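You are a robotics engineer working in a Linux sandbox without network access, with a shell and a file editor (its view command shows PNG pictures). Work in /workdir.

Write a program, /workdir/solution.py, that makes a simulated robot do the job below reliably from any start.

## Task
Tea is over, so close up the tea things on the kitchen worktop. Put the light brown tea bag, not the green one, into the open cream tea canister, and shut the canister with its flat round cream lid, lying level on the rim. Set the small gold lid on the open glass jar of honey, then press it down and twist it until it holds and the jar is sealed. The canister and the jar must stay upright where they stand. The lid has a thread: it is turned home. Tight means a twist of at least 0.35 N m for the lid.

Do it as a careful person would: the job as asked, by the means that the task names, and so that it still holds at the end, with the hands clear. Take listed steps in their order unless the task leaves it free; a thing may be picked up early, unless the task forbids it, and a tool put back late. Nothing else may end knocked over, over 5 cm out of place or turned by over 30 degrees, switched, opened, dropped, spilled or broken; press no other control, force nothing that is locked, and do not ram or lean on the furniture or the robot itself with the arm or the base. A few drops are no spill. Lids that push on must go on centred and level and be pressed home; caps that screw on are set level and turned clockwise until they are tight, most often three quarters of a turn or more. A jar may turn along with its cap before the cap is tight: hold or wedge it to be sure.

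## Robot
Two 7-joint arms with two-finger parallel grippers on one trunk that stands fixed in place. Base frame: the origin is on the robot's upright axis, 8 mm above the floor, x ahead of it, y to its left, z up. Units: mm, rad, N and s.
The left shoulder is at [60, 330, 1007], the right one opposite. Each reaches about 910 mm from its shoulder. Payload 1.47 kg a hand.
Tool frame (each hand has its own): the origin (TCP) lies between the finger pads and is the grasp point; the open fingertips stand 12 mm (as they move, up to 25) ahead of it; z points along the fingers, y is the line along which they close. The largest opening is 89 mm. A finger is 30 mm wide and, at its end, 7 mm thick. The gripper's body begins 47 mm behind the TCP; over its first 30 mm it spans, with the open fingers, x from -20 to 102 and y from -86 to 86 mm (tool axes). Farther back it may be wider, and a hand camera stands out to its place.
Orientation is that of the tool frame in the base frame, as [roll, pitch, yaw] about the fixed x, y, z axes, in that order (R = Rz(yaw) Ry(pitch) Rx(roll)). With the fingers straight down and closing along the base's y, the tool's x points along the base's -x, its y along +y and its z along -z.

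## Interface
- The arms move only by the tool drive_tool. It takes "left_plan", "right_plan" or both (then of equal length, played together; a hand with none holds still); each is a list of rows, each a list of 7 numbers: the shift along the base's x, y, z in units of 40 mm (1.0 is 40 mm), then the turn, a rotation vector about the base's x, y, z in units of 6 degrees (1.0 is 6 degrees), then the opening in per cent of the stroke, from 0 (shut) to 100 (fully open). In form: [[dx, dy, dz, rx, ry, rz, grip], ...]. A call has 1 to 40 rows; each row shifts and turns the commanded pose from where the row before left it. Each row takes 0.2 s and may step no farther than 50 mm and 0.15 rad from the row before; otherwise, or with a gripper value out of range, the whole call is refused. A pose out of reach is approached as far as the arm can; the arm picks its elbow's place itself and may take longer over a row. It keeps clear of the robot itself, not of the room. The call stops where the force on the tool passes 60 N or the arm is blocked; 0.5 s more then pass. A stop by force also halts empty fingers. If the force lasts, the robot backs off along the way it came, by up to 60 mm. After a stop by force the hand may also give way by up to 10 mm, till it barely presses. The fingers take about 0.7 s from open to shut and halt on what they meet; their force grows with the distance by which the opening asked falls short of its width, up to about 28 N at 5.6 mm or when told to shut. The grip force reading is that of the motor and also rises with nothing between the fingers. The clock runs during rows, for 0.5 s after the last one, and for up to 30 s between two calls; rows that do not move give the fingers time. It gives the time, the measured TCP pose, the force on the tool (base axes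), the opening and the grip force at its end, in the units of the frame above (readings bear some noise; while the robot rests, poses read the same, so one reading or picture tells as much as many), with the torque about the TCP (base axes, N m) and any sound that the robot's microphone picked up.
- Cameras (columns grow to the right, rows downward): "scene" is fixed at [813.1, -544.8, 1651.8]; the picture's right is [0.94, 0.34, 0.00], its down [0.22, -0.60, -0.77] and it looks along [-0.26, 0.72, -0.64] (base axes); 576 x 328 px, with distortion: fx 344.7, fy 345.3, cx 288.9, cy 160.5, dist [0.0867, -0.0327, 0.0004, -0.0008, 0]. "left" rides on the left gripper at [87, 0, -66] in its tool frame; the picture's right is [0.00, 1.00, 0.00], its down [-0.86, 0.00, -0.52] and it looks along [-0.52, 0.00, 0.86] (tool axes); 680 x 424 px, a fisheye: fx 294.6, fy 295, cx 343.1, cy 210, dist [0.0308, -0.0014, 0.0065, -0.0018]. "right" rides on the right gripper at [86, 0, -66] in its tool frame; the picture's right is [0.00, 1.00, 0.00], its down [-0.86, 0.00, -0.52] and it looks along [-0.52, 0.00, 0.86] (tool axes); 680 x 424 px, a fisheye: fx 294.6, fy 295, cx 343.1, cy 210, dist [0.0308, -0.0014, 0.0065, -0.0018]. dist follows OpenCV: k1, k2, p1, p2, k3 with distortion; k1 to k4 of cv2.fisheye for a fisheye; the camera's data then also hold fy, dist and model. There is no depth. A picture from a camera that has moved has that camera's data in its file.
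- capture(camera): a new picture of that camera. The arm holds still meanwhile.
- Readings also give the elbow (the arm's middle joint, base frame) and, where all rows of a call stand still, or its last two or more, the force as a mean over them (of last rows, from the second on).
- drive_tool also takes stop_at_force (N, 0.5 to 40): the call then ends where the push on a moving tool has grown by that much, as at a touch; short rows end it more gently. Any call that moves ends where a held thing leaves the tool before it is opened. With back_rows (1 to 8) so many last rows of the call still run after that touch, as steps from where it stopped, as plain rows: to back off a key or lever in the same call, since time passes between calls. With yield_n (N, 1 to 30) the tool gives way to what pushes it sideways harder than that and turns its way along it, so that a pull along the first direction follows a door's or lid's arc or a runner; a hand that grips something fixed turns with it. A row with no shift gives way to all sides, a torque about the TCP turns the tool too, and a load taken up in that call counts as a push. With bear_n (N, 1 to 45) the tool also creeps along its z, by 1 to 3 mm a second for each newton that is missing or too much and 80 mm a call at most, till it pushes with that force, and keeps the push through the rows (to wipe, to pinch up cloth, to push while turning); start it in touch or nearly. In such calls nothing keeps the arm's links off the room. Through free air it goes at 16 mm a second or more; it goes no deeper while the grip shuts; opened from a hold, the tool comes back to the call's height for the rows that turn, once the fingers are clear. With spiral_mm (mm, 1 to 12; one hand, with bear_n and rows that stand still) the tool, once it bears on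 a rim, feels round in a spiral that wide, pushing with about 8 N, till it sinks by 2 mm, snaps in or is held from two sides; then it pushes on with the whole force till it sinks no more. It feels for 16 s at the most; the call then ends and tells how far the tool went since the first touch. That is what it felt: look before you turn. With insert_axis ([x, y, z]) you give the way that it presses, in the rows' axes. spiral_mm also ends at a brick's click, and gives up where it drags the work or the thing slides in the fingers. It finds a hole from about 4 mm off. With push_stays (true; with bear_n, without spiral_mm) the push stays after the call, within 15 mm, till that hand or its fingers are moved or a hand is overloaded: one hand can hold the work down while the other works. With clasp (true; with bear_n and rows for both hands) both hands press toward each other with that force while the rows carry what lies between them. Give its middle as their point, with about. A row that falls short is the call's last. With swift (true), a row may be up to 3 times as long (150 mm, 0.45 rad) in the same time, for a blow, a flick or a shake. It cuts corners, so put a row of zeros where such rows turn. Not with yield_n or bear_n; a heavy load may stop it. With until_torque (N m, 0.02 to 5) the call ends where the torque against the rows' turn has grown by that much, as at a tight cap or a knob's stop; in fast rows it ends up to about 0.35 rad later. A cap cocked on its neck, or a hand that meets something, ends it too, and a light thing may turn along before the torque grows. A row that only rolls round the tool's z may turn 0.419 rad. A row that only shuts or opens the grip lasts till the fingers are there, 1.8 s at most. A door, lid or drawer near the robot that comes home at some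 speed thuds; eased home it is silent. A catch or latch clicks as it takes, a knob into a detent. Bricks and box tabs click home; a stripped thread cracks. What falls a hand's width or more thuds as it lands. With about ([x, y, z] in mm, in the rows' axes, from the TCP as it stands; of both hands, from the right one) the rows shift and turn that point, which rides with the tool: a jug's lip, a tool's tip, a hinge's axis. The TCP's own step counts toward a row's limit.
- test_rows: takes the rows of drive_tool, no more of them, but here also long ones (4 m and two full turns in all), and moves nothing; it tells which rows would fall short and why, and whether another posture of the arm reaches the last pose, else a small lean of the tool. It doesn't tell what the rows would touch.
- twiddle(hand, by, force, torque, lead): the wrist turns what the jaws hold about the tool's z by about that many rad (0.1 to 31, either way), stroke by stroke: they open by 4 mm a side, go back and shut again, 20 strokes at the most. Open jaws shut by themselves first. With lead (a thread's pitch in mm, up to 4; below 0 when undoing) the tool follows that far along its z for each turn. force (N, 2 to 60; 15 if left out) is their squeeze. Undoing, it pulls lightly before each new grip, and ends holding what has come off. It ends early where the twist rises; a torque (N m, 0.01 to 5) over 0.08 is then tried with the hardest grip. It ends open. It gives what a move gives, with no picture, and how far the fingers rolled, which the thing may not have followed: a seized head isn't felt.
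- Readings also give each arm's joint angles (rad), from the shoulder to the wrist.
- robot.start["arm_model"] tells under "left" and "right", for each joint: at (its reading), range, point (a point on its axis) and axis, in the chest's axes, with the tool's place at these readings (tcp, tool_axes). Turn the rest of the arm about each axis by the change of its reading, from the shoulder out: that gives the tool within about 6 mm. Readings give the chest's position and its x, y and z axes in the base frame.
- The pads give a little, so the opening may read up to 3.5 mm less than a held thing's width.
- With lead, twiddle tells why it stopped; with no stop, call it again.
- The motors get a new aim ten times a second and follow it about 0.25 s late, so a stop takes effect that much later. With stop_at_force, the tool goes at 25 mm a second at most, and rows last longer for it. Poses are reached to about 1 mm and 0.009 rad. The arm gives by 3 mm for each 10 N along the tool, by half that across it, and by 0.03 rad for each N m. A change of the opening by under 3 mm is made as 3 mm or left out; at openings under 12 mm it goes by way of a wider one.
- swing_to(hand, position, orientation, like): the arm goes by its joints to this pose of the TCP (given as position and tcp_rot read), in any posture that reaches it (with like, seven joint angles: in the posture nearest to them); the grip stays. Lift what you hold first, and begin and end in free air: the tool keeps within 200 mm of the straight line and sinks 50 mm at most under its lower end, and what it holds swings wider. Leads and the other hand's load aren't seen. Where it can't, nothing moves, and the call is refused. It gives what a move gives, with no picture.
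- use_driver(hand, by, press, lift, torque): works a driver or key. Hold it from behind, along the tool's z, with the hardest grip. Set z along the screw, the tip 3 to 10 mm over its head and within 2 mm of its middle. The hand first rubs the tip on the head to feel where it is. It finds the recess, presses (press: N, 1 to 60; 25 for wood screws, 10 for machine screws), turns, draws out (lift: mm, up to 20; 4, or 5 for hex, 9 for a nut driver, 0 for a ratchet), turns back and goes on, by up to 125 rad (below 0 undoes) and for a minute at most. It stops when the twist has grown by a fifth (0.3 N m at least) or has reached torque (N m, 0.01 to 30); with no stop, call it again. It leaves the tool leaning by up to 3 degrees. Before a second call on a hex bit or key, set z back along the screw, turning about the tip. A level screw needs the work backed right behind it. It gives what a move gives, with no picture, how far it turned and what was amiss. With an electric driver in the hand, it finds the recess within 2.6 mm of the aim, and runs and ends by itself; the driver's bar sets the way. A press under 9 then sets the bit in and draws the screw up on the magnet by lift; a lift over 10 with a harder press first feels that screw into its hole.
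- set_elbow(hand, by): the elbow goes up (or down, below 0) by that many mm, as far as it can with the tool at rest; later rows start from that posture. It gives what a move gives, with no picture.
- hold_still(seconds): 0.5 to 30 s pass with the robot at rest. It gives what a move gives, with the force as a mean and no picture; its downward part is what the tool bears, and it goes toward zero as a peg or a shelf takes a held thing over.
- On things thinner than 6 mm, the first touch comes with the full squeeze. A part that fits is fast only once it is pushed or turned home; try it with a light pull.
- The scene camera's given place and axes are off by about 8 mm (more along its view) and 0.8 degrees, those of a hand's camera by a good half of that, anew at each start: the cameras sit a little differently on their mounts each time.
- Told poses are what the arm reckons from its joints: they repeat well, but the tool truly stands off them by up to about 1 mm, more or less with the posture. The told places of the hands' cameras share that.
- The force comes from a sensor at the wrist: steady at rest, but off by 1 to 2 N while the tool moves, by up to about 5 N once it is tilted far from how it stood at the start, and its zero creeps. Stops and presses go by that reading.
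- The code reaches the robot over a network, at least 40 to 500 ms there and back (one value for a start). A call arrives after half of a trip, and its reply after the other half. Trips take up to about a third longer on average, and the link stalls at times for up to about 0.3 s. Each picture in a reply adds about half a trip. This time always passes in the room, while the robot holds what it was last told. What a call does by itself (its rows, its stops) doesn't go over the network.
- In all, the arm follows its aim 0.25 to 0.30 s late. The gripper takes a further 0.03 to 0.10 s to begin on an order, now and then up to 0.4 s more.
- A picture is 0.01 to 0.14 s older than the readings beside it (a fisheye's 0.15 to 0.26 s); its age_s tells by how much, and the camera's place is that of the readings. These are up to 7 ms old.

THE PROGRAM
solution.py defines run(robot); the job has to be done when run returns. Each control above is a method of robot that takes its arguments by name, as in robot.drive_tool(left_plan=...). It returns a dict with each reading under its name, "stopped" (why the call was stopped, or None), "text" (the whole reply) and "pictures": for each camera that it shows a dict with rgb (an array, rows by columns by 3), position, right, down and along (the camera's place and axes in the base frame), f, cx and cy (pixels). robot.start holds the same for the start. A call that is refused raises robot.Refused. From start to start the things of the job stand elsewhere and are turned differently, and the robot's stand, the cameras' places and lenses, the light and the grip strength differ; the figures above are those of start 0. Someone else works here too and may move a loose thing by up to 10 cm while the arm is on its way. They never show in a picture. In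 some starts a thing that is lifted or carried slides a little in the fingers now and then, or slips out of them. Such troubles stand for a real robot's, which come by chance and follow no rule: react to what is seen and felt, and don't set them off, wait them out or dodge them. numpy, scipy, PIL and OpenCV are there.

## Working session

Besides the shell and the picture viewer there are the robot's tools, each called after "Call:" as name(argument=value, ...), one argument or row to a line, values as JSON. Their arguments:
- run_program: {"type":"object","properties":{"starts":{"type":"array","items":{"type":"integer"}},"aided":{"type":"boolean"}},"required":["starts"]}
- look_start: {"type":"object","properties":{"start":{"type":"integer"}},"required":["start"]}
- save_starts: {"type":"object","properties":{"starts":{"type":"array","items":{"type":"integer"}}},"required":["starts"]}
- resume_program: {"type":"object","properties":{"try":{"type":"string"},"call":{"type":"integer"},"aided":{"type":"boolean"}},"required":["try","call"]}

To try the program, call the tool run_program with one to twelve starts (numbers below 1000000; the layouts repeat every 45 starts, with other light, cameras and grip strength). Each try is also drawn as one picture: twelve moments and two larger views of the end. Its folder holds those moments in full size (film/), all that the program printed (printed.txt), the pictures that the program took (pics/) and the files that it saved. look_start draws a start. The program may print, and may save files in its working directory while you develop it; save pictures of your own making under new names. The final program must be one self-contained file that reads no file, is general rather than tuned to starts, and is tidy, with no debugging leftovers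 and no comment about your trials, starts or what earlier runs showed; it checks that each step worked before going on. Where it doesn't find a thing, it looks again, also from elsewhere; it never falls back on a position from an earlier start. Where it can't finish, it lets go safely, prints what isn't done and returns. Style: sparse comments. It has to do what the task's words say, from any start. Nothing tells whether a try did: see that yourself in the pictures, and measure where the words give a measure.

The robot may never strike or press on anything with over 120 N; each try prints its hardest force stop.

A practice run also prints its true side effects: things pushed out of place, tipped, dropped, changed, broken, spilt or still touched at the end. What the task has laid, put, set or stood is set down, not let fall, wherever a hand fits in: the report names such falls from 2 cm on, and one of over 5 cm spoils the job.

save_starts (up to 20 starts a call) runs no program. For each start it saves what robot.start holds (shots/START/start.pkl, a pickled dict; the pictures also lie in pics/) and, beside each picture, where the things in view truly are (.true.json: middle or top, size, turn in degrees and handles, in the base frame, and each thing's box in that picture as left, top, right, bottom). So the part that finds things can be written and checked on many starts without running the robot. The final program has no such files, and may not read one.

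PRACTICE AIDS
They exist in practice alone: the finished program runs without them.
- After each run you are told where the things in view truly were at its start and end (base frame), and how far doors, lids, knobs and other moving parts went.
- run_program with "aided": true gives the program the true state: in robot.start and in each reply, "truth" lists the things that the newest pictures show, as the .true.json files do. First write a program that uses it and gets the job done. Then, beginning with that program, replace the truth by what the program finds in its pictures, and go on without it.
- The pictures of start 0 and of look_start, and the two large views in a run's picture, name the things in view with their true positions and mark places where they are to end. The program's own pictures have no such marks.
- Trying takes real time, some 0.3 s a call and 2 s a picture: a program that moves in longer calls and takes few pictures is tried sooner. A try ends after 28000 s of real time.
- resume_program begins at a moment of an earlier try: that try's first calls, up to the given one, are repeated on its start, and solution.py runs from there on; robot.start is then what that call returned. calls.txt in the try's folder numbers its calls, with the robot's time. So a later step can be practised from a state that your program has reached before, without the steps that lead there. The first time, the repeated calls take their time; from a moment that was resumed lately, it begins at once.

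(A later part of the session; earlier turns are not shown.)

```bash
cd /workdir/dev; sed -n 331,660p job.py
```

```text
        arm.move(tcp + 16 * UP, tool)
        return height

    # ---- tea bag

    def put_in_tea_bag(self):
        arm = self.arm_for(BAG, CANISTER)
        if self.empty_hue is None:
            self.empty_hue = self.look_into_canister()
        self.pick(arm, BAG, 62, 38, lambda: self.yaw[BAG] + np.arange(-270, 181, 90), range(30, 61, 5))
        tilt = lean_of(arm.tool) - self.least_lean(arm, self.foot[CANISTER] + 135 * UP, 30)
        self.bring(arm, BAG, CANISTER, 0, 35, tilt)
        for height in range(-22, 30, 2):
            tcp, tool = self.over(arm, CANISTER, 0, height, tilt)
            if gap_to_tube(hand_spheres(tcp, tool, 49), self.foot[CANISTER], 49, 135, 44) > 5:
                break
        above = self.over(arm, CANISTER, 0, 30, tilt)
        arm.move(*above)
        arm.drive(tcp - arm.tcp, step=3, stop_at_force=3)
        self.release(arm, 49)
        arm.move(*above, step=8)
        arm.jaws(70)

    def look_into_canister(self):
        self.find(self.arm_for(BAG, CANISTER), CANISTER)
        return floor_hue(self.views[CANISTER][-1], self.foot[CANISTER])

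    def tea_bag_is_in(self):
        """Whether the canister's floor shows a square, or a new patch of colour as from a bag that leans."""
        if self.empty_hue is None:
            return False
        patch = np.ptp(np.percentile(self.look_into_canister() - self.empty_hue, (20, 92)))
        floor = self.foot[CANISTER] + 3 * UP
        squares = candidates(self.views[CANISTER][-1:], BAG, floor, 20, 1.5)
        if patch > 0.08 or any(score > 0.62 and apart(foot, floor) < 22 for score, foot, _ in squares):
            del self.foot[BAG]
        return BAG not in self.foot

    # ---- cream lid

    def lay_on_cream_lid(self):
        arm = self.arm_for(LID, CANISTER)
        self.reach_for_flange(arm, next(self.flange_openings))
        self.lift_onto_canister(arm)

    def lift_onto_canister(self, arm):
        self.pinch_lid(arm)
        for _ in range(3):
            self.bring(arm, LID, CANISTER, -3, 45, DIP)
            self.dip(arm, CANISTER, -3.5, 3.5)
            self.check_hold(arm, LID, arm.look())
            if abs(self.tilt(arm) - DIP) < 2.5:  # else the lid has sagged on the way down
                break
        self.ease_on(arm, CANISTER, 6, 3)
        arm.touch(10, 2)
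        self.roll_off_rim(arm)

    def roll_off_rim(self, arm):
        """Tips the jaws as they open: the lower finger lies on the rim, and a plain pull would drag the canister."""
        (way, across, _), tool, opening = facing(arm.tool).T, arm.tool, arm.opening
        tip = arm.tcp - flange_pose(ZERO, tool, opening)[0]
        del self.taken_from[arm]
        for share in np.linspace(0, 1, 7)[1:]:
            arm.grip = opening + share * (44 - opening)
            tipped = spin(share * (lean_of(tool) - 35), across) @ tool
            arm.move(*flange_pose(tip - share ** 2 * (3 * way + 2 * UP), tipped, arm.grip), rate=3)
        arm.drive(3 * UP - 2 * way, step=1)
        arm.drive(-20 * way, step=4)

    def cream_lid_is_on(self):
        return self.is_on(LID, CANISTER, LID_SEAT + 3)

    def press_cream_lid(self):
        arm = self.arm_for(CANISTER)
        if self.high_side.any():
            faces_arm = self.high_side @ ahead(arm.heading(self.foot[LID])) < -0.5
            (self.lay_cream_lid_anew if faces_arm else self.nudge_cream_lid)(arm)
            if not self.cream_lid_is_on():
                raise Trouble("the cream lid is no longer on the canister")
        arm.jaws(0)
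        tcp, tool = self.fingertips_on(arm, self.top_when_home(LID, CANISTER, LID_SEAT) + 20 * self.high_side)
        arm.travel(tcp + 25 * UP, tool, self.crossing)
        self.push_down(arm, tcp, tool, 45)

    def lay_cream_lid_anew(self, arm):
        """Takes a lid that hangs on the rim by its high side and lays it on again."""
        point = self.foot[LID] * FLAT + 62 * self.high_side + (self.foot[CANISTER][2] + 144) * UP
        heading = np.degrees(np.arctan2(*-self.high_side[1::-1]))
        poses = [flange_pose(point, attitude(heading, 90 - LID_PITCH, roll), 28) for roll in (-90, 90)]
        arm.grip = 28
        self.withdraw(arm)
        arm.travel(*max(poses, key=lambda pose: self.room(arm, pose, 28, [LID, CANISTER])), self.crossing, exact=True)
        self.lift_onto_canister(arm)

    def nudge_cream_lid(self, arm):
        """Pushes a lid that hangs on the rim inward from its high side."""
        lid, way = self.foot[LID], self.high_side
        for distance in range(50, 90):
            tcp, tool = self.fingertips_on(arm, lid * FLAT + distance * way + (self.foot[CANISTER][2] + 146) * UP)
            if gap_to_tube(hand_spheres(tcp, tool, 0), lid, 49, 26) > 6:
                break
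        arm.jaws(0)
        arm.travel(tcp, tool, self.crossing, step=10)
        arm.drive(-(14 + 6 * max(0, way @ tool[:, 2])) * way, step=1, stop_at_force=5)
        arm.move(tcp, step=5)

    def top_when_home(self, name, vessel, seat):
        return self.foot[name] * FLAT + (self.foot[vessel][2] + seat + SIZE[name][1]) * UP

    def feel_lid(self, name, vessel, seat):
        """How far a lid stands proud of its seat at three spots, and the directions of these from its middle."""
        arm, top = self.arm_for(vessel), self.top_when_home(name, vessel, seat)
        spots = np.array([ahead(arm.heading(top) + a) for a in (180, 60, -60)])
        tcp, tool = self.fingertips_on(arm, top)
        arm.jaws(0)
        arm.travel(tcp + 25 * UP, tool, self.crossing)
        return [self.push_down(arm, tcp + 0.55 * SIZE[name][0] * spot, tool) for spot in spots], spots

    def cream_lid_is_home(self):
        heights, spots = self.feel_lid(LID, CANISTER, LID_SEAT)
        self.high_side = unit(heights @ spots) if np.ptp(heights) > 1.8 else ZERO
        return np.ptp(heights) <= 1.8 and np.mean(heights) < 3

    # ---- gold lid

    def set_on_gold_lid(self):
        arm = self.arm_for(JAR, CAP)
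        lean = self.least_lean(arm, self.find(arm, JAR) + 113 * UP, 15) + DIP
        self.pick(arm, CAP, 70, 0, lambda: range(-150, 151, 10), range(min(lean, 64), 65, 4))
        self.bring(arm, CAP, JAR, -65, 25, 0)
        if abs(arm.opening - 57) > 4:
            raise Trouble("the gold lid sits badly in the fingers")
        free = arm.force
        self.dip(arm, JAR, 3.5, -9)
        self.ease_on(arm, JAR, -6, 0)
        arm.touch(12, 5)
        if arm.tcp[2] > self.over(arm, JAR, 0, -5, 0)[0][2]:
            arm.drive(rest=2, bear_n=8, spiral_mm=4, insert_axis=[0, 0, -1])
        if arm.tcp[2] > self.over(arm, JAR, 0, -4, 0)[0][2] and arm.comes_away(free):
            raise Trouble("the gold lid does not go over the jar's neck")
        self.release(arm, 70)
        arm.move(arm.tcp + 30 * UP, step=8)

    def gold_lid_is_on(self):
        if not self.is_on(CAP, JAR, CAP_SEAT + 3):
            return False
        self.foot[JAR] = self.foot[CAP] * FLAT + self.foot[JAR] * UP
        return True

    def best_stroke(self, arm, leans, holder):
        """The merit of the best clockwise stroke on the gold lid, with its lean and its headings, from and to."""
        def margin(heading, lean, lift):
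            pose = pinch_pose(self.foot[JAR] + (CAP_SEAT + 3.5 + lift) * UP, heading, lean, 57)
            return min(self.room(arm, pose, 68, [JAR, CAP]), gap_between(hand_spheres(*pose, 68), holder), 22)

        own, best = arm.heading(self.foot[JAR]), (-999, None)
        headings = own + np.arange(75, -76, -5)
        for lean in leans:
            margins = [margin(heading, lean, 0) for heading in headings]
            for first, last in combinations(range(len(headings)), 2):
                start, end, least = headings[first], headings[last], min(margins[first:last + 1])
                merit = start - end + least - 0.3 * abs(lean - 15) - 0.2 * abs((start + end) / 2 - own)
                if 4 <= last - first <= 11 and least > 7 and merit > best[0]:
                    if min(margin(start, lean, lift) for lift in (25, 50, 90, 135)) > 7:
                        best = merit, (lean, start, end)
        return best

    def plan_hold(self, arm, other):
        """The other hand's pose on the jar and the stroke that stays clear of it; None if it cannot reach."""
        jar, best = self.foot[JAR], (-999, None)
        for turn, (height, lean) in product(range(-40, 41, 10), ((66, 73), (46, 69))):
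            way, tool = ahead(other.heading(jar) + turn), attitude(other.heading(jar) + turn, lean)
            short = max(10, -other.slack(jar + height * UP, tool) / np.cos(np.radians(turn)))
            tcp = jar + height * UP - short * way
            if short < 37 and self.room(other, (tcp - 65 * way, tool), 89, [JAR, CAP]) > 15:
                merit, stroke = self.best_stroke(arm, range(5, 76, 10), hand_spheres(tcp, tool, 66))
                best = max(best, (merit - 0.3 * abs(turn) - 3 * short, (tcp, tool, stroke)), key=lambda b: b[0])
        return best[1]

    def tighten_gold_lid(self):
        arm = self.arm_for(JAR)
        other = self.arms[arm is self.arms[0]]
        plan = self.plan_hold(arm, other)
        if plan is None:
            return self.tighten_one_handed(arm, other)
        tcp, tool, stroke = plan
        behind = tcp - 65 * facing(tool)[:, 0]
        self.withdraw(arm)
        other.grip = 89
        other.travel(behind, tool, self.crossing + 10, step=25)
        try:
            self.sight_jar(arm, stroke)
            other.drive(tcp - other.tcp, step=5, stop_at_force=6)
            if apart(tcp, other.tcp) > 5:
                raise Trouble("the other hand does not get to the jar")
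            if apart(tcp, self.foot[JAR]) > 20:  # mere fingertips squeeze the jar away unless its lid is held
                self.screw(arm, stroke, 450, 13, other)
            elif abs(other.jaws(0) - 66) < 6:
                self.screw(arm, stroke, 450, 8)
            else:
                raise Trouble("the other hand missed the jar")
        finally:
            arm.travel(*arm.lookout(), self.crossing + 40)
            other.jaws(89)
            other.move(behind, tool, step=15)

    def sight_jar(self, arm, stroke):
        """The jar's foot, from a picture of the gold lid on it, taken just over the start of the stroke."""
        (lean, start, _), arm.grip = stroke, 68
        above = pinch_pose(self.foot[JAR] + 145 * UP, start, lean, 57)
        arm.travel(*above, self.crossing + 40 if apart(above[0], arm.tcp) > 10 else 0, step=25)
        foot, _, shares = refine([arm.look()], CAP, self.foot[JAR] + (CAP_SEAT + 1.5) * UP, 0, 2)
        if shares[0] < 0.5:
            raise Trouble("the jar has moved")
        self.foot[CAP], self.foot[JAR] = foot, foot * FLAT + self.foot[JAR] * UP
        return self.foot[JAR]

    def screw(self, arm, stroke, angle, push, helper=None):
        """Presses and turns the gold lid, stroke by stroke, until it is firm or has turned by this angle."""
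        (lean, start, end), limit = stroke, self.turned + angle
        axis = self.sight_jar(arm, stroke) + (CAP_SEAT + 3.5) * UP
        tcp, tool = pinch_pose(axis, start, lean, 57)
        try:
            while self.turned < limit - 5 and self.twist < FIRM:
                arm.move(tcp, tool, exact=True, step=8)
                twist = self.make_stroke(arm, axis, min(start - end, limit - self.turned), push, helper)
                self.twist = max(self.twist, twist)
                self.turned += max(5, turn_between(arm.tool, tool)[2])
                if twist > TIGHT:  # the pads may slip before the twist is firm
                    limit = min(limit, self.turned + 40)
                arm.move(arm.tcp * FLAT + tcp * UP, exact=True)
                arm.drive(turn=turn_between(arm.tool, tool) * UP, about=axis)
        finally:
            arm.jaws(68)
            arm.move(tcp, tool)
            arm.move(tcp + 40 * UP, step=10)

    def make_stroke(self, arm, axis, angle, push, helper):
        """One clockwise stroke, which goes on in small steps if it is stopped early. Returns the twist at its end."""
        tool, free, idle = arm.tool, arm.force, arm.twist(axis)
        if abs(arm.jaws(0) - 57) > 4:
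            raise Trouble("the fingers missed the gold lid")
        arm.press(push, free)
        if helper:
            helper.jaws(50)
        for _ in range(2):
            if arm.drive(ZERO, -angle / 2 * UP, axis, rate=2.5 if self.turned + angle < 225 else 0.8, until_torque=0.2):
                break
        for _ in range(int(min(angle, 20) - turn_between(arm.tool, tool)[2])):
            strain = (arm.force - arm.tool @ tool.T @ free - push * UP) * (UP if helper else 1)
            arm.drive((0.4 * strain).clip(-8, 8), -UP, axis, rest=2)
            if arm.twist(axis) - idle > FIRM + 0.08:
                break
        arm.drive(rest=2)
        loaded = arm.twist(axis)
        if helper:
            helper.jaws(76)
        arm.unload(free)
        arm.jaws(68)
        return loaded - arm.twist(axis)

    def tighten_one_handed(self, arm, other):
        """Pressing keeps the jar still only while the lid runs down its thread, so the last twist is wrung on."""
        stroke = self.best_stroke(arm, [15], hand_spheres(other.tcp, other.tool, 89))[1]
        if stroke is None:
            raise Trouble("the jar stands too far off for one hand")
        self.screw(arm, stroke, max(270 - self.turned, 25), 16)
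        if self.gold_lid_is_on():
            self.twist = max(self.twist, self.wring(arm, self.sight_jar(arm, stroke), 13.5))

    def wring(self, arm, jar, offset):
        """Cants the open jaws like a wrench, one finger on the lid and one on the jar, both off their axis.

        The push that holds the jar down goes through the lid. Returns the twist between the lid and the jar.
        """
        way, axes = ahead(arm.heading(jar)), spin(arm.heading(jar) + 30)
        beside_jar, beside_lid = np.sqrt(np.square([34, 28.3]) - offset ** 2)
        drop = np.sqrt(89 ** 2 + 8 ** 2 - (beside_jar + beside_lid) ** 2)
        cant = np.degrees(np.arctan2(drop, beside_jar + beside_lid) - np.arctan2(8, 89))
        on_lid, hinge = jar + axes @ (-offset, -beside_lid, 115), axes[:, 0]
        tool = spin(-cant, hinge) @ axes @ attitude(0, 0)
        tcp, arm.grip = on_lid - tool @ (15, 44.5, fingertip(89) - 8), 89
        for shift in (0, 6, 80), (0, 6, 10), (0, -2, 6):
            arm.move(tcp + axes @ shift, tool, exact=True)
        free, idle = arm.force, arm.moment(on_lid)
        if not arm.touch(16):
            raise Trouble("the finger missed the gold lid")
        pressing = dict(bear_n=45, insert_axis=[0, 0, -1], push_stays=True)
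        arm.press(10, free)
        arm.drive(-6 * way, step=0.7, rest=8, **pressing)
        for _ in range(6):
            strain = arm.force - free
            if strain[2] > 25:  # the finger runs off a lid that is still loose
                arm.drive(0.4 * strain * FLAT, -1.7 * hinge, on_lid - drop / 2 * UP, rate=0.5, rest=2, **pressing)
        couple = (arm.moment(on_lid) - idle) @ hinge
        for _ in range(3):  # the cant and the push have to ease together, or the jar tips
            arm.drive(10 * UP + 2 * way, 2 * hinge, jar, rate=0.3)
        arm.unload(free)
        arm.drive(turn=turn_between(arm.tool, tool) + 4 * hinge, about=on_lid, rate=1)
        arm.move(arm.tcp + axes @ (0, 8, 80), step=5)
        return couple * offset / drop

    def jar_is_sealed(self):
        if not self.gold_lid_is_on() or self.twist < TIGHT:
            return False
        heights, _ = self.feel_lid(CAP, JAR, CAP_SEAT)
        return np.ptp(heights) < 1.5 and np.mean(heights) < 5


def run(robot):
    job = Job(robot)
    steps = [("find the tea things", job.find_things, lambda: len(job.foot) == len(SIZE)),
             ("put the tea bag into the canister", job.put_in_tea_bag, job.tea_bag_is_in),
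             ("lay the cream lid on the canister", job.lay_on_cream_lid, job.cream_lid_is_on),
             ("press the cream lid home", job.press_cream_lid, job.cream_lid_is_home),
             ("set the gold lid on the honey jar", job.set_on_gold_lid, job.gold_lid_is_on),
             ("screw the gold lid tight", job.tighten_gold_lid, job.jar_is_sealed)]
    while steps and job.accomplish(*steps[0][1:]):
        del steps[0]
    job.let_go()
    if steps:
        print("Not done:", "; ".join(step[0] for step in steps))
    else:
        print(f"Done. The gold lid took a twist of {job.twist:.2f} N m.")
```

```bash
cd /workdir; awk '$2>225 && $2<385' runs/106_start61112/calls.txt | tr '\n' ';'; cat dev/debug.py; cat dev/x12.py; cat dev/l.sh; cat dev/build.sh; cat dev/mm.py
```

```text
150 225.5 s drive_tool;151 227.1 s drive_tool;152 229.7 s drive_tool;153 232.7 s drive_tool;154 234.1 s drive_tool;155 234.2 s capture;156 236.3 s drive_tool;157 237.5 s drive_tool;158 243.1 s drive_tool;159 244.8 s drive_tool;160 245.6 s drive_tool;161 247.3 s drive_tool;162 250.8 s drive_tool;163 253.7 s drive_tool;164 256.0 s drive_tool;165 257.4 s drive_tool;166 259.0 s drive_tool;167 260.2 s drive_tool;168 263.4 s drive_tool;169 265.1 s swing_to;170 266.4 s drive_tool;171 266.4 s capture;172 267.7 s drive_tool;173 267.8 s capture;174 274.4 s drive_tool;175 277.1 s swing_to;176 278.5 s drive_tool;177 280.7 s drive_tool;178 283.4 s swing_to;179 284.8 s drive_tool;180 286.4 s drive_tool;181 286.4 s capture;182 290.0 s drive_tool;183 291.6 s drive_tool;184 292.6 s drive_tool;185 292.6 s capture;186 294.7 s drive_tool;187 295.6 s drive_tool;188 296.6 s drive_tool;189 298.0 s drive_tool;190 299.4 s drive_tool;191 300.6 s drive_tool;192 303.6 s drive_tool;193 307.2 s drive_tool;194 308.6 s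 drive_tool;195 309.6 s drive_tool;196 311.9 s drive_tool;197 312.9 s drive_tool;198 314.0 s drive_tool;199 315.1 s drive_tool;200 316.3 s drive_tool;201 317.4 s drive_tool;202 318.2 s drive_tool;203 319.0 s drive_tool;204 319.8 s drive_tool;205 320.6 s drive_tool;206 321.8 s drive_tool;207 322.6 s drive_tool;208 323.4 s drive_tool;209 324.1 s drive_tool;210 324.9 s drive_tool;211 326.1 s drive_tool;212 326.9 s drive_tool;213 327.7 s drive_tool;214 328.5 s drive_tool;215 331.8 s drive_tool;216 333.4 s drive_tool;217 336.3 s drive_tool;218 340.4 s swing_to;219 341.5 s drive_tool;220 341.6 s capture;221 342.8 s drive_tool;222 342.9 s capture;223 344.1 s drive_tool;224 344.2 s capture;225 345.4 s drive_tool;226 345.5 s capture;227 346.7 s drive_tool;228 346.8 s capture;229 348.0 s drive_tool;230 348.1 s capture;231 354.5 s drive_tool;232 357.4 s swing_to;233 358.8 s drive_tool;234 361.0 s drive_tool;235 364.0 s swing_to;236 365.4 s drive_tool;237 367.0 s drive_tool;238 367.1 s capture;239 368.5 s drive_tool;240 371.4 s drive_tool;241 372.6 s drive_tool;242 373.6 s drive_tool;243 375.1 s drive_tool;244 377.9 s drive_tool;245 382.1 s swing_to;246 383.3 s drive_tool;247 383.4 s capture;248 384.6 s drive_tool;249 384.6 s capture;

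# ======== development hooks
import pickle, sys, traceback
np.set_printoptions(precision=1, suppress=True, linewidth=220)
_N = {BAG: 'breakfast tea bag', CANISTER: 'tea canister', LID: 'tea canister lid', JAR: 'clover honey jar', CAP: 'lid'}
_T, _L, _S = {}, [], []
def _log(*a): _L.append(' '.join(str(x) for x in a))
def _true(name):
    t = _T.get(_N[name])
    return np.array(t['centre']) - SIZE[name][1] / 2 * UP if t else np.full(3, np.nan)
def _where(): return '<'.join(f'{f.name}' for f in traceback.extract_stack()[::-1] if f.name[0] not in '_<' and f.filename == traceback.extract_stack()[-1].filename)[:48]
_drive, _run, _note, _still, _refine, _tilted, _chk = Arm.drive, run, Job.note, Job.still_there, refine, fit_tilted, Job.check_hold
def _d(self, *a, **k):
    p = self.tcp; r = _drive(self, *a, **k)
    _log(self.side[0], _where(), 'p', self.tcp, 'd', self.tcp - p, 'F', self.force, 'Tz %.2f' % self.torque[2], 'op', self.opening, 'G', self.squeeze, 'q', self.q, r[28:70]); return r
_read = Arm.read
def _r(self, reply): _read(self, reply); self.squeeze = reply[self.side + '_gripper_force']; self.q = np.array(reply[self.side + '_joint angles'])
def _shot(self):
    r = self.robot.capture(camera=self.side)
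    for t in r.get('truth', []): _T[t['name']] = t
    c = dict(r['pictures'][self.side]); c.pop('rgb')
    _S.append(dict(tag=_where(), side=self.side, p=self.tcp, R=self.tool, opening=self.opening, cam=c, truth=dict(_T), mount=self.mount, foot=dict(_J[0].foot)))
    _log('SHOT', len(_S) - 1, *[f"{n}:{_T[_N[n]]['centre']}/{_T[_N[n]]['yaw']}/{_T[_N[n]]['tilt']}" for n in _N if _N[n] in _T])
    return r['pictures'][self.side], self.tcp, self.tool, self.opening
def _n(self, views, name, *a):
    r = _note(self, views, name, *a); _log('NOTE', name, r, self.foot.get(name), 'err', self.foot[name] - _true(name) if r else ''); return r
def _ref(*a):
    r = _refine(*a); _last[:] = r[2]; return r
def _til(*a):
    r = _tilted(*a); _last.append(r[2]); return r
def _s(self, name, view):
    r = _still(self, name, view); _log('STILL', name, r, ['%.2f' % s for s in _last], 'err', self.foot[name] - _true(name)); return r
def _c(self, arm, name, view):
    _last.clear(); h = self.held; _chk(self, arm, name, view); r = self.held; ax = arm.tool @ r[1]
    _log('HELD', name, r[0], 'from', h[0], 'share %.2f' % max(_last), 'tilt %.1f' % np.degrees(np.arcsin(-ax[2, 0])), _T.get(_N[name], {}).get('tilt'), 'err', (arm.tcp + arm.tool @ r[0] + SIZE[name][1] / 2 * (ax[:, 2] - UP) - _true(name)) @ facing(arm.tool))
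def _wrap(name, show):
    f = getattr(Job, name)
    def g(self, *a):
        r = f(self, *a); _log('CALL', name, show(self, a, r)); return r
    setattr(Job, name, g)
_wrap('feel_lid', lambda s, a, r: np.array(r[0]))
_wrap('plan_hold', lambda s, a, r: r and (r[0] - s.foot[JAR], np.array(r[2]), a[0].side))
_wrap('look_into_canister', lambda s, a, r: s.empty_hue is not None and '%.3f' % np.ptp(np.percentile(r - s.empty_hue, (20, 92))))
_wrap('release', lambda s, a, r: [(a[0].tcp - s.over(a[0], v, 0, 0, 0)[0]) @ facing(a[0].tool) for v in (JAR,) if apart(a[0].tcp, s.foot[v]) < 50])
for _k in 'tea_bag_is_in cream_lid_is_on cream_lid_is_home gold_lid_is_on jar_is_sealed'.split(): _wrap(_k, lambda s, a, r: r)
_wrap('make_stroke', lambda s, a, r: '%.0f:%.0f' % (s.turned, 100 * r))
_wrap('wring', lambda s, a, r: '%s:%.0f' % (a[2], 100 * r))
_wrap('sight_jar', lambda s, a, r: (r - _true(JAR), _last))
_init, _J, _last = Job.__init__, [], []
def _in(self, robot): _init(self, robot); _J[:] = [self]
Arm.drive, Arm.read, Arm.shot, Job.note, Job.still_there, refine, fit_tilted, Job.check_hold, Job.__init__ = _d, _r, _shot, _n, _s, _ref, _til, _c, _in
_print = print
def print(*a): _print(*a); _log('PRINT', *a)
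def run(robot):
    try:
        _run(robot)
    except Exception:
        print(traceback.format_exc()[-900:])
    finally:
        open('log.txt', 'w').write('\n'.join(_L)); pickle.dump(_S, open('meta.pkl', 'wb'))
    for a in _J[0].arms:
      with suppress(Exception):
        a.move(a.shoulder + [400, 0, 250], attitude(0, 30)); a.move(a.shoulder + [280, 0, 250], attitude(0, -15))

def run(robot):
    arm = Arm(robot, 'left')
    tcp, tool = arm.tcp - 2 * UP, attitude(-1, 30)
    print(arm.tcp, turn_between(arm.tool, tool))
    for gain, rest in (1, 1), (0.5, 1), (1, 3):
        arm.move(tcp + 40 * UP, tool); arm.drive(tcp + 2 * UP - arm.tcp, step=5, stop_at_force=6)
        print('gain', gain, rest, arm.tcp - tcp, turn_between(tool, arm.tool))
        for i in range(6):
            arm.drive(gain * (tcp - arm.tcp), gain * turn_between(arm.tool, tool), rest=rest)
            print(arm.tcp - tcp, turn_between(tool, arm.tool), np.round(arm.joints, 3).tolist())
# l.sh run from to
python3 /workdir/dev/lg.py $1 . 2>/dev/null | awk -v a=$2 -v b=$3 '$1>=a && $1<=b' | sed -E 's/ Tz \S+//; s/: the force on.*/T/; s/<(lay|set)_on\w+//; /SHOT [0-9]+ ?$/d' | if [ "$4" = p ]; then sed -E 's/ d \[[^]]*\]//'; else sed -E 's/ p \[[^]]*\]//'; fi | cut -c1-160
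cd /workdir/dev; if [ "$1" = final ]; then cat vision.py motion.py job.py > ../solution.py; else cat vision.py motion.py job.py debug.py $1 > ../solution.py; fi; cat vision.py motion.py job.py > sol.py; python3 -c "import sol"
cd /workdir; python3 -c "import solution" && echo built
import sys,glob
from PIL import Image, ImageDraw
run=sys.argv[1]; fs=[f for f in sorted(glob.glob(f'/workdir/runs/{run}/pics/*.png')) if '/000_' not in f]
calls=[l.split() for l in open(f'/workdir/runs/{run}/calls.txt') if 'capture' in l]
if len(sys.argv)==2: print(' '.join(f"{c[0]}{f.split('_')[-1][0]}" for c,f in zip(calls,fs))); sys.exit()
S=[(c,f) for c,f in zip(calls,fs) if c[0] in sys.argv[2:]]
W,H=476,297; m=Image.new('RGB',(W*3,H*((len(S)+2)//3)))
for i,(c,f) in enumerate(S):
    im=Image.open(f).convert('RGB').resize((W,H)); ImageDraw.Draw(im).text((5,5),c[0]+' '+f.split('/')[-1][:5],fill='red'); m.paste(im,(i%3*W,i//3*H))
m.save('/workdir/dev/o.png')
```

```bash
cd /workdir/dev; python3 mm.py 106_start61112 171 173 181 185 220 222; ls ../runs/106_start61112/film; sh build.sh
```

```text
00_0s.png
01_33s.png
02_55s.png
03_87s.png
04_111s.png
05_141s.png
06_184s.png
07_230s.png
08_290s.png
09_382s.png
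10_472s.png
11_560s.png
built
```

View /workdir/dev/o.png

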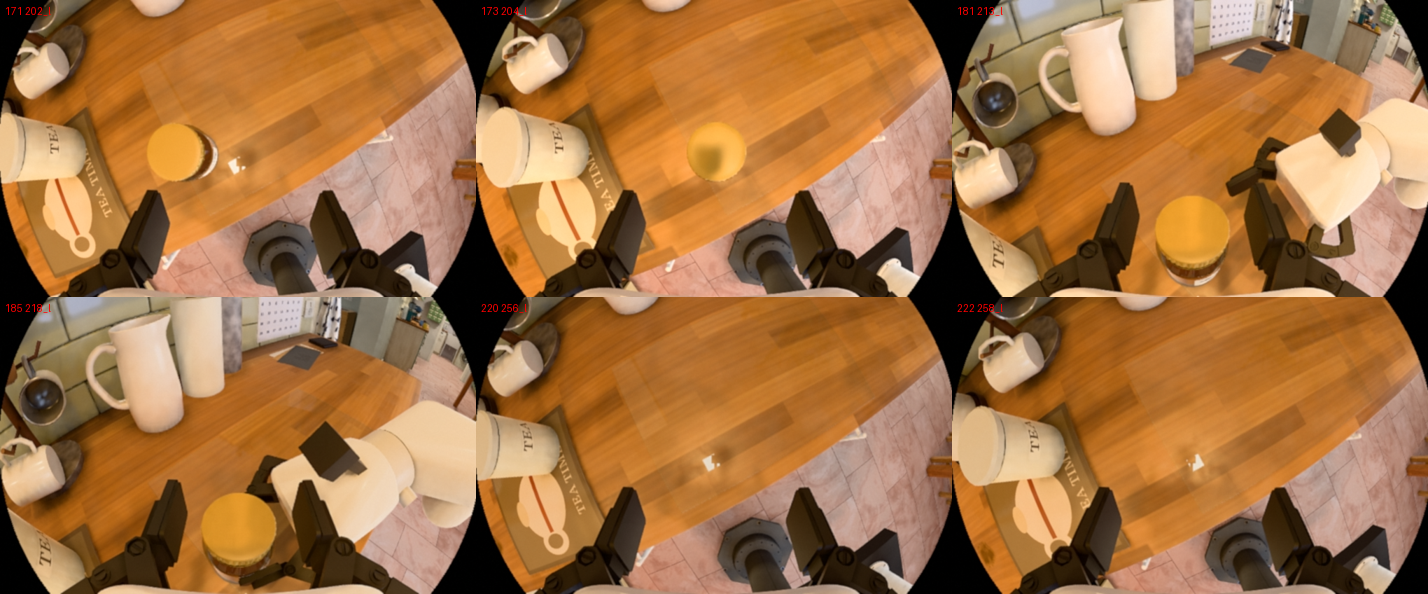

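Call:
run_program(
  starts=[61112],
)

```text
start 61112: the program ran to its end; ended at 645 s after 384 calls; force stops 0; side effects: none; picture: runs/107_start61112/film.png
truly, at the start (base frame, mm): breakfast tea bag middle [670.0, 242.0, 921.0], turned 3.0 degrees; tea canister middle [799.0, 268.0, 985.0], turned 3.0 degrees; tea canister lid middle [692.0, 393.0, 931.0], turned 3.0 degrees; clover honey jar middle [697.0, 23.0, 974.0], turned -70.0 degrees
truly, at the end (base frame, mm): tea canister middle [804.0, 266.0, 985.0], turned 3.0 degrees; tea canister lid middle [805.0, 265.0, 1058.0], turned -7.0 degrees; clover honey jar middle [669.0, 20.0, 974.0], turned -75.0 degrees
truly, parts that move: kettle lid turns from 0 (shut) to 82 (open) degrees: -0 at the start, -0 to -0 on the way, -0 at the end; cutlery unit right drawer slides from 0 (shut) to 417 (open) mm: 0 at the start, 0 to 0 on the way, 0 at the end; cutlery unit left drawer slides from 0 (shut) to 417 (open) mm: 0 at the start, 0 to 0 on the way, 0 at the end
Trouble: the left arm does not reach
Done. The gold lid took a twist of 0.74 N m.
```

```bash
cd /workdir/dev; grep -n "PRINT\|plan_hold" ../runs/107_start61112/log.txt | cut -c1-200; n=$(grep -n "plan_hold" ../runs/107_start61112/log.txt | head -1 | cut -d: -f1); sed -n "$n,$((n+62))p" ../runs/107_start61112/log.txt | sed -E 's/<tighten\S*//; s/ G [0-9.]+//' | cut -c1-215
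```

```text
190:CALL plan_hold (array([-3.6, -9.3, 66. ]), array([ 75. , -40.8, -90.8]), 'left')
346:PRINT Trouble: the left arm does not reach
361:CALL plan_hold (array([-3.4, -9.4, 66. ]), array([  65. ,  -46.9, -101.9]), 'left')
431:PRINT Done. The gold lid took a twist of 0.74 N m.
CALL plan_hold (array([-3.6, -9.3, 66. ]), array([ 75. , -40.8, -90.8]), 'left')
l move<travel<withdraw p [ 510.   330.  1217.3] d [-145.5  287.3   89.1] F [ 0.3 -0.8 -0.6] Tz 0.10 op 88.9 q [-0.  -0.7  0.   2.3  0.   0.6 -0. ] 
r move<travel p [ 668.1  -47.8 1136.7] d [ 36.8  16.2 -41.6] F [1.  0.5 0.5] Tz 0.12 op 88.9 q [-0.9  0.7  1.5  1.8  0.6  0.4 -1.4] 
r move<travel p [666.4 -46.6 983.3] d [  -1.7    1.2 -153.4] F [ 1.3 -0.1  0.4] Tz 0.19 op 88.9 q [-0.8  1.1  1.4  1.9  0.6  0.2 -1.8] 
l move<travel<sight_jar<g p [ 681.4   34.1 1168. ] d [ 35.6 -16.  -39.6] F [ 0.4 -0.3 -0.4] Tz -0.01 op 68.0 q [ 0.6  0.4 -0.6  1.6 -1.3 -0.7  1.3] 
l move<travel<sight_jar<g p [ 681.6   34.8 1082.8] d [  0.2   0.7 -85.2] F [ 0.3 -0.4 -0.5] Tz 0.02 op 68.0 q [ 0.7  0.5 -0.6  1.8 -0.9 -0.8  0.9] 
SHOT 33
CALL sight_jar (array([nan, nan, nan]), [np.float64(0.9827586206896551)])
r tighten_gold_lid<guarded<accomplish<run<run p [692.   12.9 983.5] d [25.6 59.5  0.2] F [ 1.  -0.1  0.5] Tz 0.15 op 88.9 q [-0.6  1.1  1.3  1.8  0.5  0.2 -1.7] 
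r jaws p [691.8  12.9 984.2] d [-0.2  0.   0.7] F [1.1 0.1 1.6] Tz 0.14 op 66.5 q [-0.6  1.1  1.3  1.8  0.5  0.2 -1.7] 
l move<travel<sight_jar<g<screw p [ 682.4   32.1 1083.2] d [ 0.8 -2.7  0.4] F [ 0.4 -0.5 -0.3] Tz 0.01 op 68.0 q [ 0.7  0.5 -0.6  1.8 -0.9 -0.8  0.9] 
SHOT 34
CALL sight_jar (array([nan, nan, nan]), [np.float64(0.9298245614035088)])
l move<screw p [ 683.8   32.3 1041.9] d [  1.4   0.2 -41.3] F [ 0.3 -0.6 -0.6] Tz 0.04 op 68.0 q [ 0.7  0.6 -0.6  1.9 -0.8 -0.9  0.8] 
l jaws<make_stroke<g<screw p [ 683.9   32.5 1042.3] d [0.1 0.2 0.4] F [ 0.5 -0.4 -0.4] Tz 0.03 op 57.8 q [ 0.7  0.6 -0.6  1.9 -0.8 -0.9  0.8] 
l press<make_stroke<g<screw p [ 684.    32.4 1042.2] d [ 0.1 -0.1 -0.1] F [ 0.2 -0.4  3.9] Tz 0.03 op 57.8 q [ 0.7  0.6 -0.6  1.9 -0.8 -0.9  0.8] 
l press<make_stroke<g<screw p [ 684.    32.2 1042.1] d [ 0.  -0.2 -0.1] F [ 0.  -0.3  5.2] Tz 0.04 op 57.8 q [ 0.7  0.6 -0.6  1.9 -0.8 -0.9  0.8] 
l press<make_stroke<g<screw p [ 684.    32.2 1042.1] d [0. 0. 0.] F [-0.1 -0.2  6.2] Tz 0.03 op 57.8 q [ 0.7  0.6 -0.6  1.9 -0.8 -0.9  0.8] 
l make_stroke<g<screw p [ 689.1   36.  1041.4] d [ 5.1  3.8 -0.7] F [-1.5  0.1  6.9] Tz -0.01 op 57.8 q [ 0.3  0.9 -0.5  1.2 -1.3 -1.2  1.2] 
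l make_stroke<g<screw p [ 688.1   37.9 1041.3] d [-1.   1.9 -0.1] F [7.1 1.1 8.4] Tz 0.09 op 57.8 q [ 0.1  1.2 -0.4  0.4 -1.4 -1.3  1.6] 
l make_stroke<g<screw p [ 688.1   37.9 1041.3] d [0. 0. 0.] F [7.  1.2 8.8] Tz 0.07 op 57.8 q [ 0.1  1.2 -0.4  0.4 -1.4 -1.3  1.6] 
l unload<make_stroke<g<screw p [ 687.8   38.2 1041.4] d [-0.3  0.3  0.1] F [6.7 0.9 5.2] Tz 0.12 op 57.8 q [ 0.1  1.2 -0.4  0.5 -1.4 -1.3  1.5] 
l jaws<make_stroke<g<screw p [ 688.9   38.3 1041.5] d [1.1 0.1 0.1] F [ 0.6 -0.4  0.1] Tz -0.03 op 68.0 q [ 0.1  1.2 -0.4  0.5 -1.4 -1.3  1.5] 
CALL make_stroke 0:-2
l move<screw p [ 685.4   37.  1039.1] d [-3.5 -1.3 -2.4] F [ 1.8 -0.7  0.9] Tz -0.04 op 68.4 q [ 0.2  1.2 -0.4  0.5 -1.4 -1.3  1.5] 
l move<screw p [ 687.7   37.8 1041.5] d [2.3 0.8 2.4] F [ 0.3 -0.4 -0.3] Tz -0.03 op 68.0 q [ 0.2  1.2 -0.4  0.5 -1.4 -1.3  1.5] 
l move<screw p [ 687.7   38.8 1042.4] d [0.  1.  0.9] F [ 0.2 -0.5 -0.1] Tz -0.03 op 68.0 q [ 0.1  1.2 -0.4  0.4 -1.4 -1.3  1.5] 
l move<screw p [ 687.7   38.8 1042.4] d [0. 0. 0.] F [ 0.1 -0.5  0. ] Tz -0.01 op 68.0 q [ 0.1  1.2 -0.4  0.4 -1.4 -1.3  1.5] 
l screw p [ 678.6   30.5 1042.5] d [-9.1 -8.3  0.1] F [ 0.4 -0.7 -0.3] Tz 0.05 op 68.0 q [ 0.5  0.5 -0.4  1.9 -0.8 -0.8  0.7] 
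l move<screw p [ 683.9   32.2 1042.4] d [ 5.3  1.7 -0.1] F [ 0.2 -0.6 -0.4] Tz 0.04 op 68.0 q [ 0.5  0.5 -0.4  1.9 -0.8 -0.8  0.7] 
l jaws<make_stroke<g<screw p [ 684.1   32.4 1042.6] d [0.2 0.2 0.2] F [ 0.5 -0.6 -0.4] Tz 0.03 op 57.4 q [ 0.5  0.5 -0.4  1.9 -0.8 -0.8  0.7] 
l press<make_stroke<g<screw p [ 684.    32.3 1042.5] d [-0.1 -0.1 -0.1] F [ 0.2 -0.5  4.2] Tz 0.04 op 57.4 q [ 0.5  0.5 -0.4  1.9 -0.8 -0.8  0.7] 
l press<make_stroke<g<screw p [ 684.1   32.3 1042.5] d [0.1 0.  0. ] F [ 0.1 -0.4  5.9] Tz 0.04 op 57.4 q [ 0.5  0.5 -0.4  1.9 -0.8 -0.8  0.7] 
l make_stroke<g<screw p [ 689.5   35.8 1042.1] d [ 5.4  3.5 -0.4] F [-1.4  0.   6.5] Tz -0.01 op 56.6 q [ 0.2  0.9 -0.3  1.2 -1.4 -1.2  1.2] 
l make_stroke<g<screw p [ 688.5   37.2 1041.8] d [-1.   1.4 -0.3] F [5.7 0.2 7.9] Tz 0.10 op 56.6 q [ 0.1  1.2 -0.3  0.4 -1.5 -1.3  1.6] 
l make_stroke<g<screw p [ 688.4   37.3 1041.8] d [-0.1  0.1  0. ] F [5.9 0.3 8.1] Tz 0.08 op 56.6 q [ 0.1  1.2 -0.3  0.4 -1.5 -1.3  1.6] 
l unload<make_stroke<g<screw p [ 688.2   37.7 1041.8] d [-0.2  0.4  0. ] F [4.7 0.2 2.3] Tz 0.02 op 56.6 q [ 0.1  1.3 -0.3  0.4 -1.5 -1.3  1.6] 
l jaws<make_stroke<g<screw p [ 688.7   37.8 1041.8] d [0.5 0.1 0. ] F [ 0.8 -0.6  0.1] Tz -0.03 op 68.0 q [ 0.1  1.3 -0.3  0.4 -1.5 -1.3  1.6] 
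CALL make_stroke 34:2
l move<screw p [ 688.8   37.8 1041.8] d [0.1 0.  0. ] F [ 0.3 -0.5  0. ] Tz -0.03 op 68.0 q [ 0.1  1.3 -0.3  0.4 -1.5 -1.3  1.6] 
l move<screw p [ 688.8   37.8 1041.8] d [0. 0. 0.] F [ 0.2 -0.6 -0.1] Tz -0.02 op 68.0 q [ 0.1  1.3 -0.3  0.4 -1.5 -1.3  1.6] 
l move<screw p [ 688.5   38.1 1043.1] d [-0.3  0.3  1.3] F [ 0.2 -0.5  0. ] Tz -0.02 op 68.0 q [ 0.1  1.3 -0.3  0.4 -1.5 -1.3  1.6] 
l screw p [ 679.2   29.9 1043.6] d [-9.3 -8.2  0.5] F [ 0.2 -0.7 -0.5] Tz 0.05 op 68.0 q [ 0.5  0.5 -0.3  1.9 -0.8 -0.8  0.7] 
l move<screw p [ 683.9   33.2 1041.3] d [ 4.7  3.3 -2.3] F [ 0.3 -0.7 -0.3] Tz 0.05 op 68.0 q [ 0.5  0.5 -0.3  1.9 -0.8 -0.8  0.7] 
l move<screw p [ 683.4   31.6 1042.7] d [-0.5 -1.6  1.4] F [ 0.4 -0.7 -0.4] Tz 0.03 op 68.0 q [ 0.5  0.5 -0.3  1.9 -0.8 -0.8  0.7] 
l jaws<make_stroke<g<screw p [ 684.3   32.  1043.4] d [0.9 0.4 0.7] F [ 0.7 -0.6 -0.1] Tz 0.05 op 57.4 q [ 0.5  0.5 -0.3  1.9 -0.8 -0.8  0.7] 
l press<make_stroke<g<screw p [ 684.4   31.8 1043.4] d [ 0.1 -0.2  0. ] F [ 0.2 -0.5  3.8] Tz 0.05 op 57.4 q [ 0.5  0.5 -0.3  1.9 -0.8 -0.8  0.7] 
l press<make_stroke<g<screw p [ 684.6   31.6 1043.4] d [ 0.2 -0.2  0. ] F [-0.1 -0.3  6. ] Tz 0.05 op 57.4 q [ 0.5  0.5 -0.3  1.9 -0.8 -0.8  0.7] 
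l make_stroke<g<screw p [ 689.4   35.4 1042.7] d [ 4.8  3.8 -0.7] F [ 0.1 -0.8  6. ] Tz 0.03 op 57.4 q [ 0.2  0.9 -0.3  1.2 -1.4 -1.1  1.2] 
l make_stroke<g<screw p [ 686.3   37.8 1042.4] d [-3.1  2.4 -0.3] F [11.2  1.6  9.6] Tz 0.16 op 57.4 q [ 0.1  1.2 -0.3  0.5 -1.6 -1.3  1.5] 
l make_stroke<g<screw p [ 686.2   37.8 1042.4] d [-0.1  0.   0. ] F [11.3  1.6  9.6] Tz 0.16 op 57.4 q [ 0.1  1.2 -0.3  0.5 -1.6 -1.3  1.5] 
l unload<make_stroke<g<screw p [ 686.1   37.9 1042.4] d [-0.1  0.1  0. ] F [10.7  1.4  8.3] Tz 0.15 op 57.4 q [ 0.1  1.2 -0.3  0.5 -1.6 -1.3  1.5] 
l unload<make_stroke<g<screw p [ 686.1   37.9 1042.4] d [0. 0. 0.] F [10.7  1.2  7. ] Tz 0.15 op 57.4 q [ 0.1  1.2 -0.3  0.5 -1.6 -1.3  1.5] 
l unload<make_stroke<g<screw p [ 686.2   37.9 1042.3] d [ 0.1  0.  -0.1] F [10.6  1.3  5.7] Tz 0.14 op 57.4 q [ 0.1  1.2 -0.3  0.5 -1.6 -1.3  1.5] 
l unload<make_stroke<g<screw p [ 686.    38.2 1042.4] d [-0.2  0.3  0.1] F [10.7  1.1  3. ] Tz 0.18 op 57.4 q [ 0.1  1.2 -0.3  0.5 -1.6 -1.3  1.5] 
l jaws<make_stroke<g<screw p [ 687.6   38.5 1042.5] d [1.6 0.3 0.1] F [ 0.7 -0.7  0.1] Tz 0.00 op 68.0 q [ 0.1  1.2 -0.3  0.5 -1.6 -1.3  1.5] 
CALL make_stroke 69:-4
l move<screw p [ 687.6   38.5 1042.4] d [ 0.   0.  -0.1] F [ 0.1 -0.5  0. ] Tz 0.01 op 68.0 q [ 0.1  1.2 -0.3  0.5 -1.6 -1.3  1.5] 
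l screw p [ 675.2   30.7 1043.8] d [-12.4  -7.8   1.4] F [3.6 1.6 3.6] Tz 0.06 op 68.8 q [ 0.4  0.5 -0.3  1.9 -0.8 -0.8  0.6] 
l move<screw p [ 682.1   29.6 1039.5] d [ 6.9 -1.1 -4.3] F [-0.1 -0.7 -0.3] Tz 0.07 op 68.0 q [ 0.4  0.5 -0.2  1.9 -0.8 -0.8  0.6] 
l move<screw p [ 684.1   32.6 1041.9] d [2.  3.  2.4] F [ 0.  -0.5 -0.3] Tz 0.04 op 68.0 q [ 0.4  0.5 -0.3  1.9 -0.8 -0.8  0.6] 
l move<screw p [ 683.6   31.5 1042.4] d [-0.5 -1.1  0.5] F [ 0.1 -0.5 -0.3] Tz 0.04 op 68.0 q [ 0.4  0.5 -0.3  1.9 -0.8 -0.8  0.6] 
l move<screw p [ 683.7   32.3 1042.5] d [0.1 0.8 0.1] F [-0.2 -0.5 -0.2] Tz 0.06 op 68.0 q [ 0.4  0.5 -0.3  1.9 -0.8 -0.8  0.6] 
```

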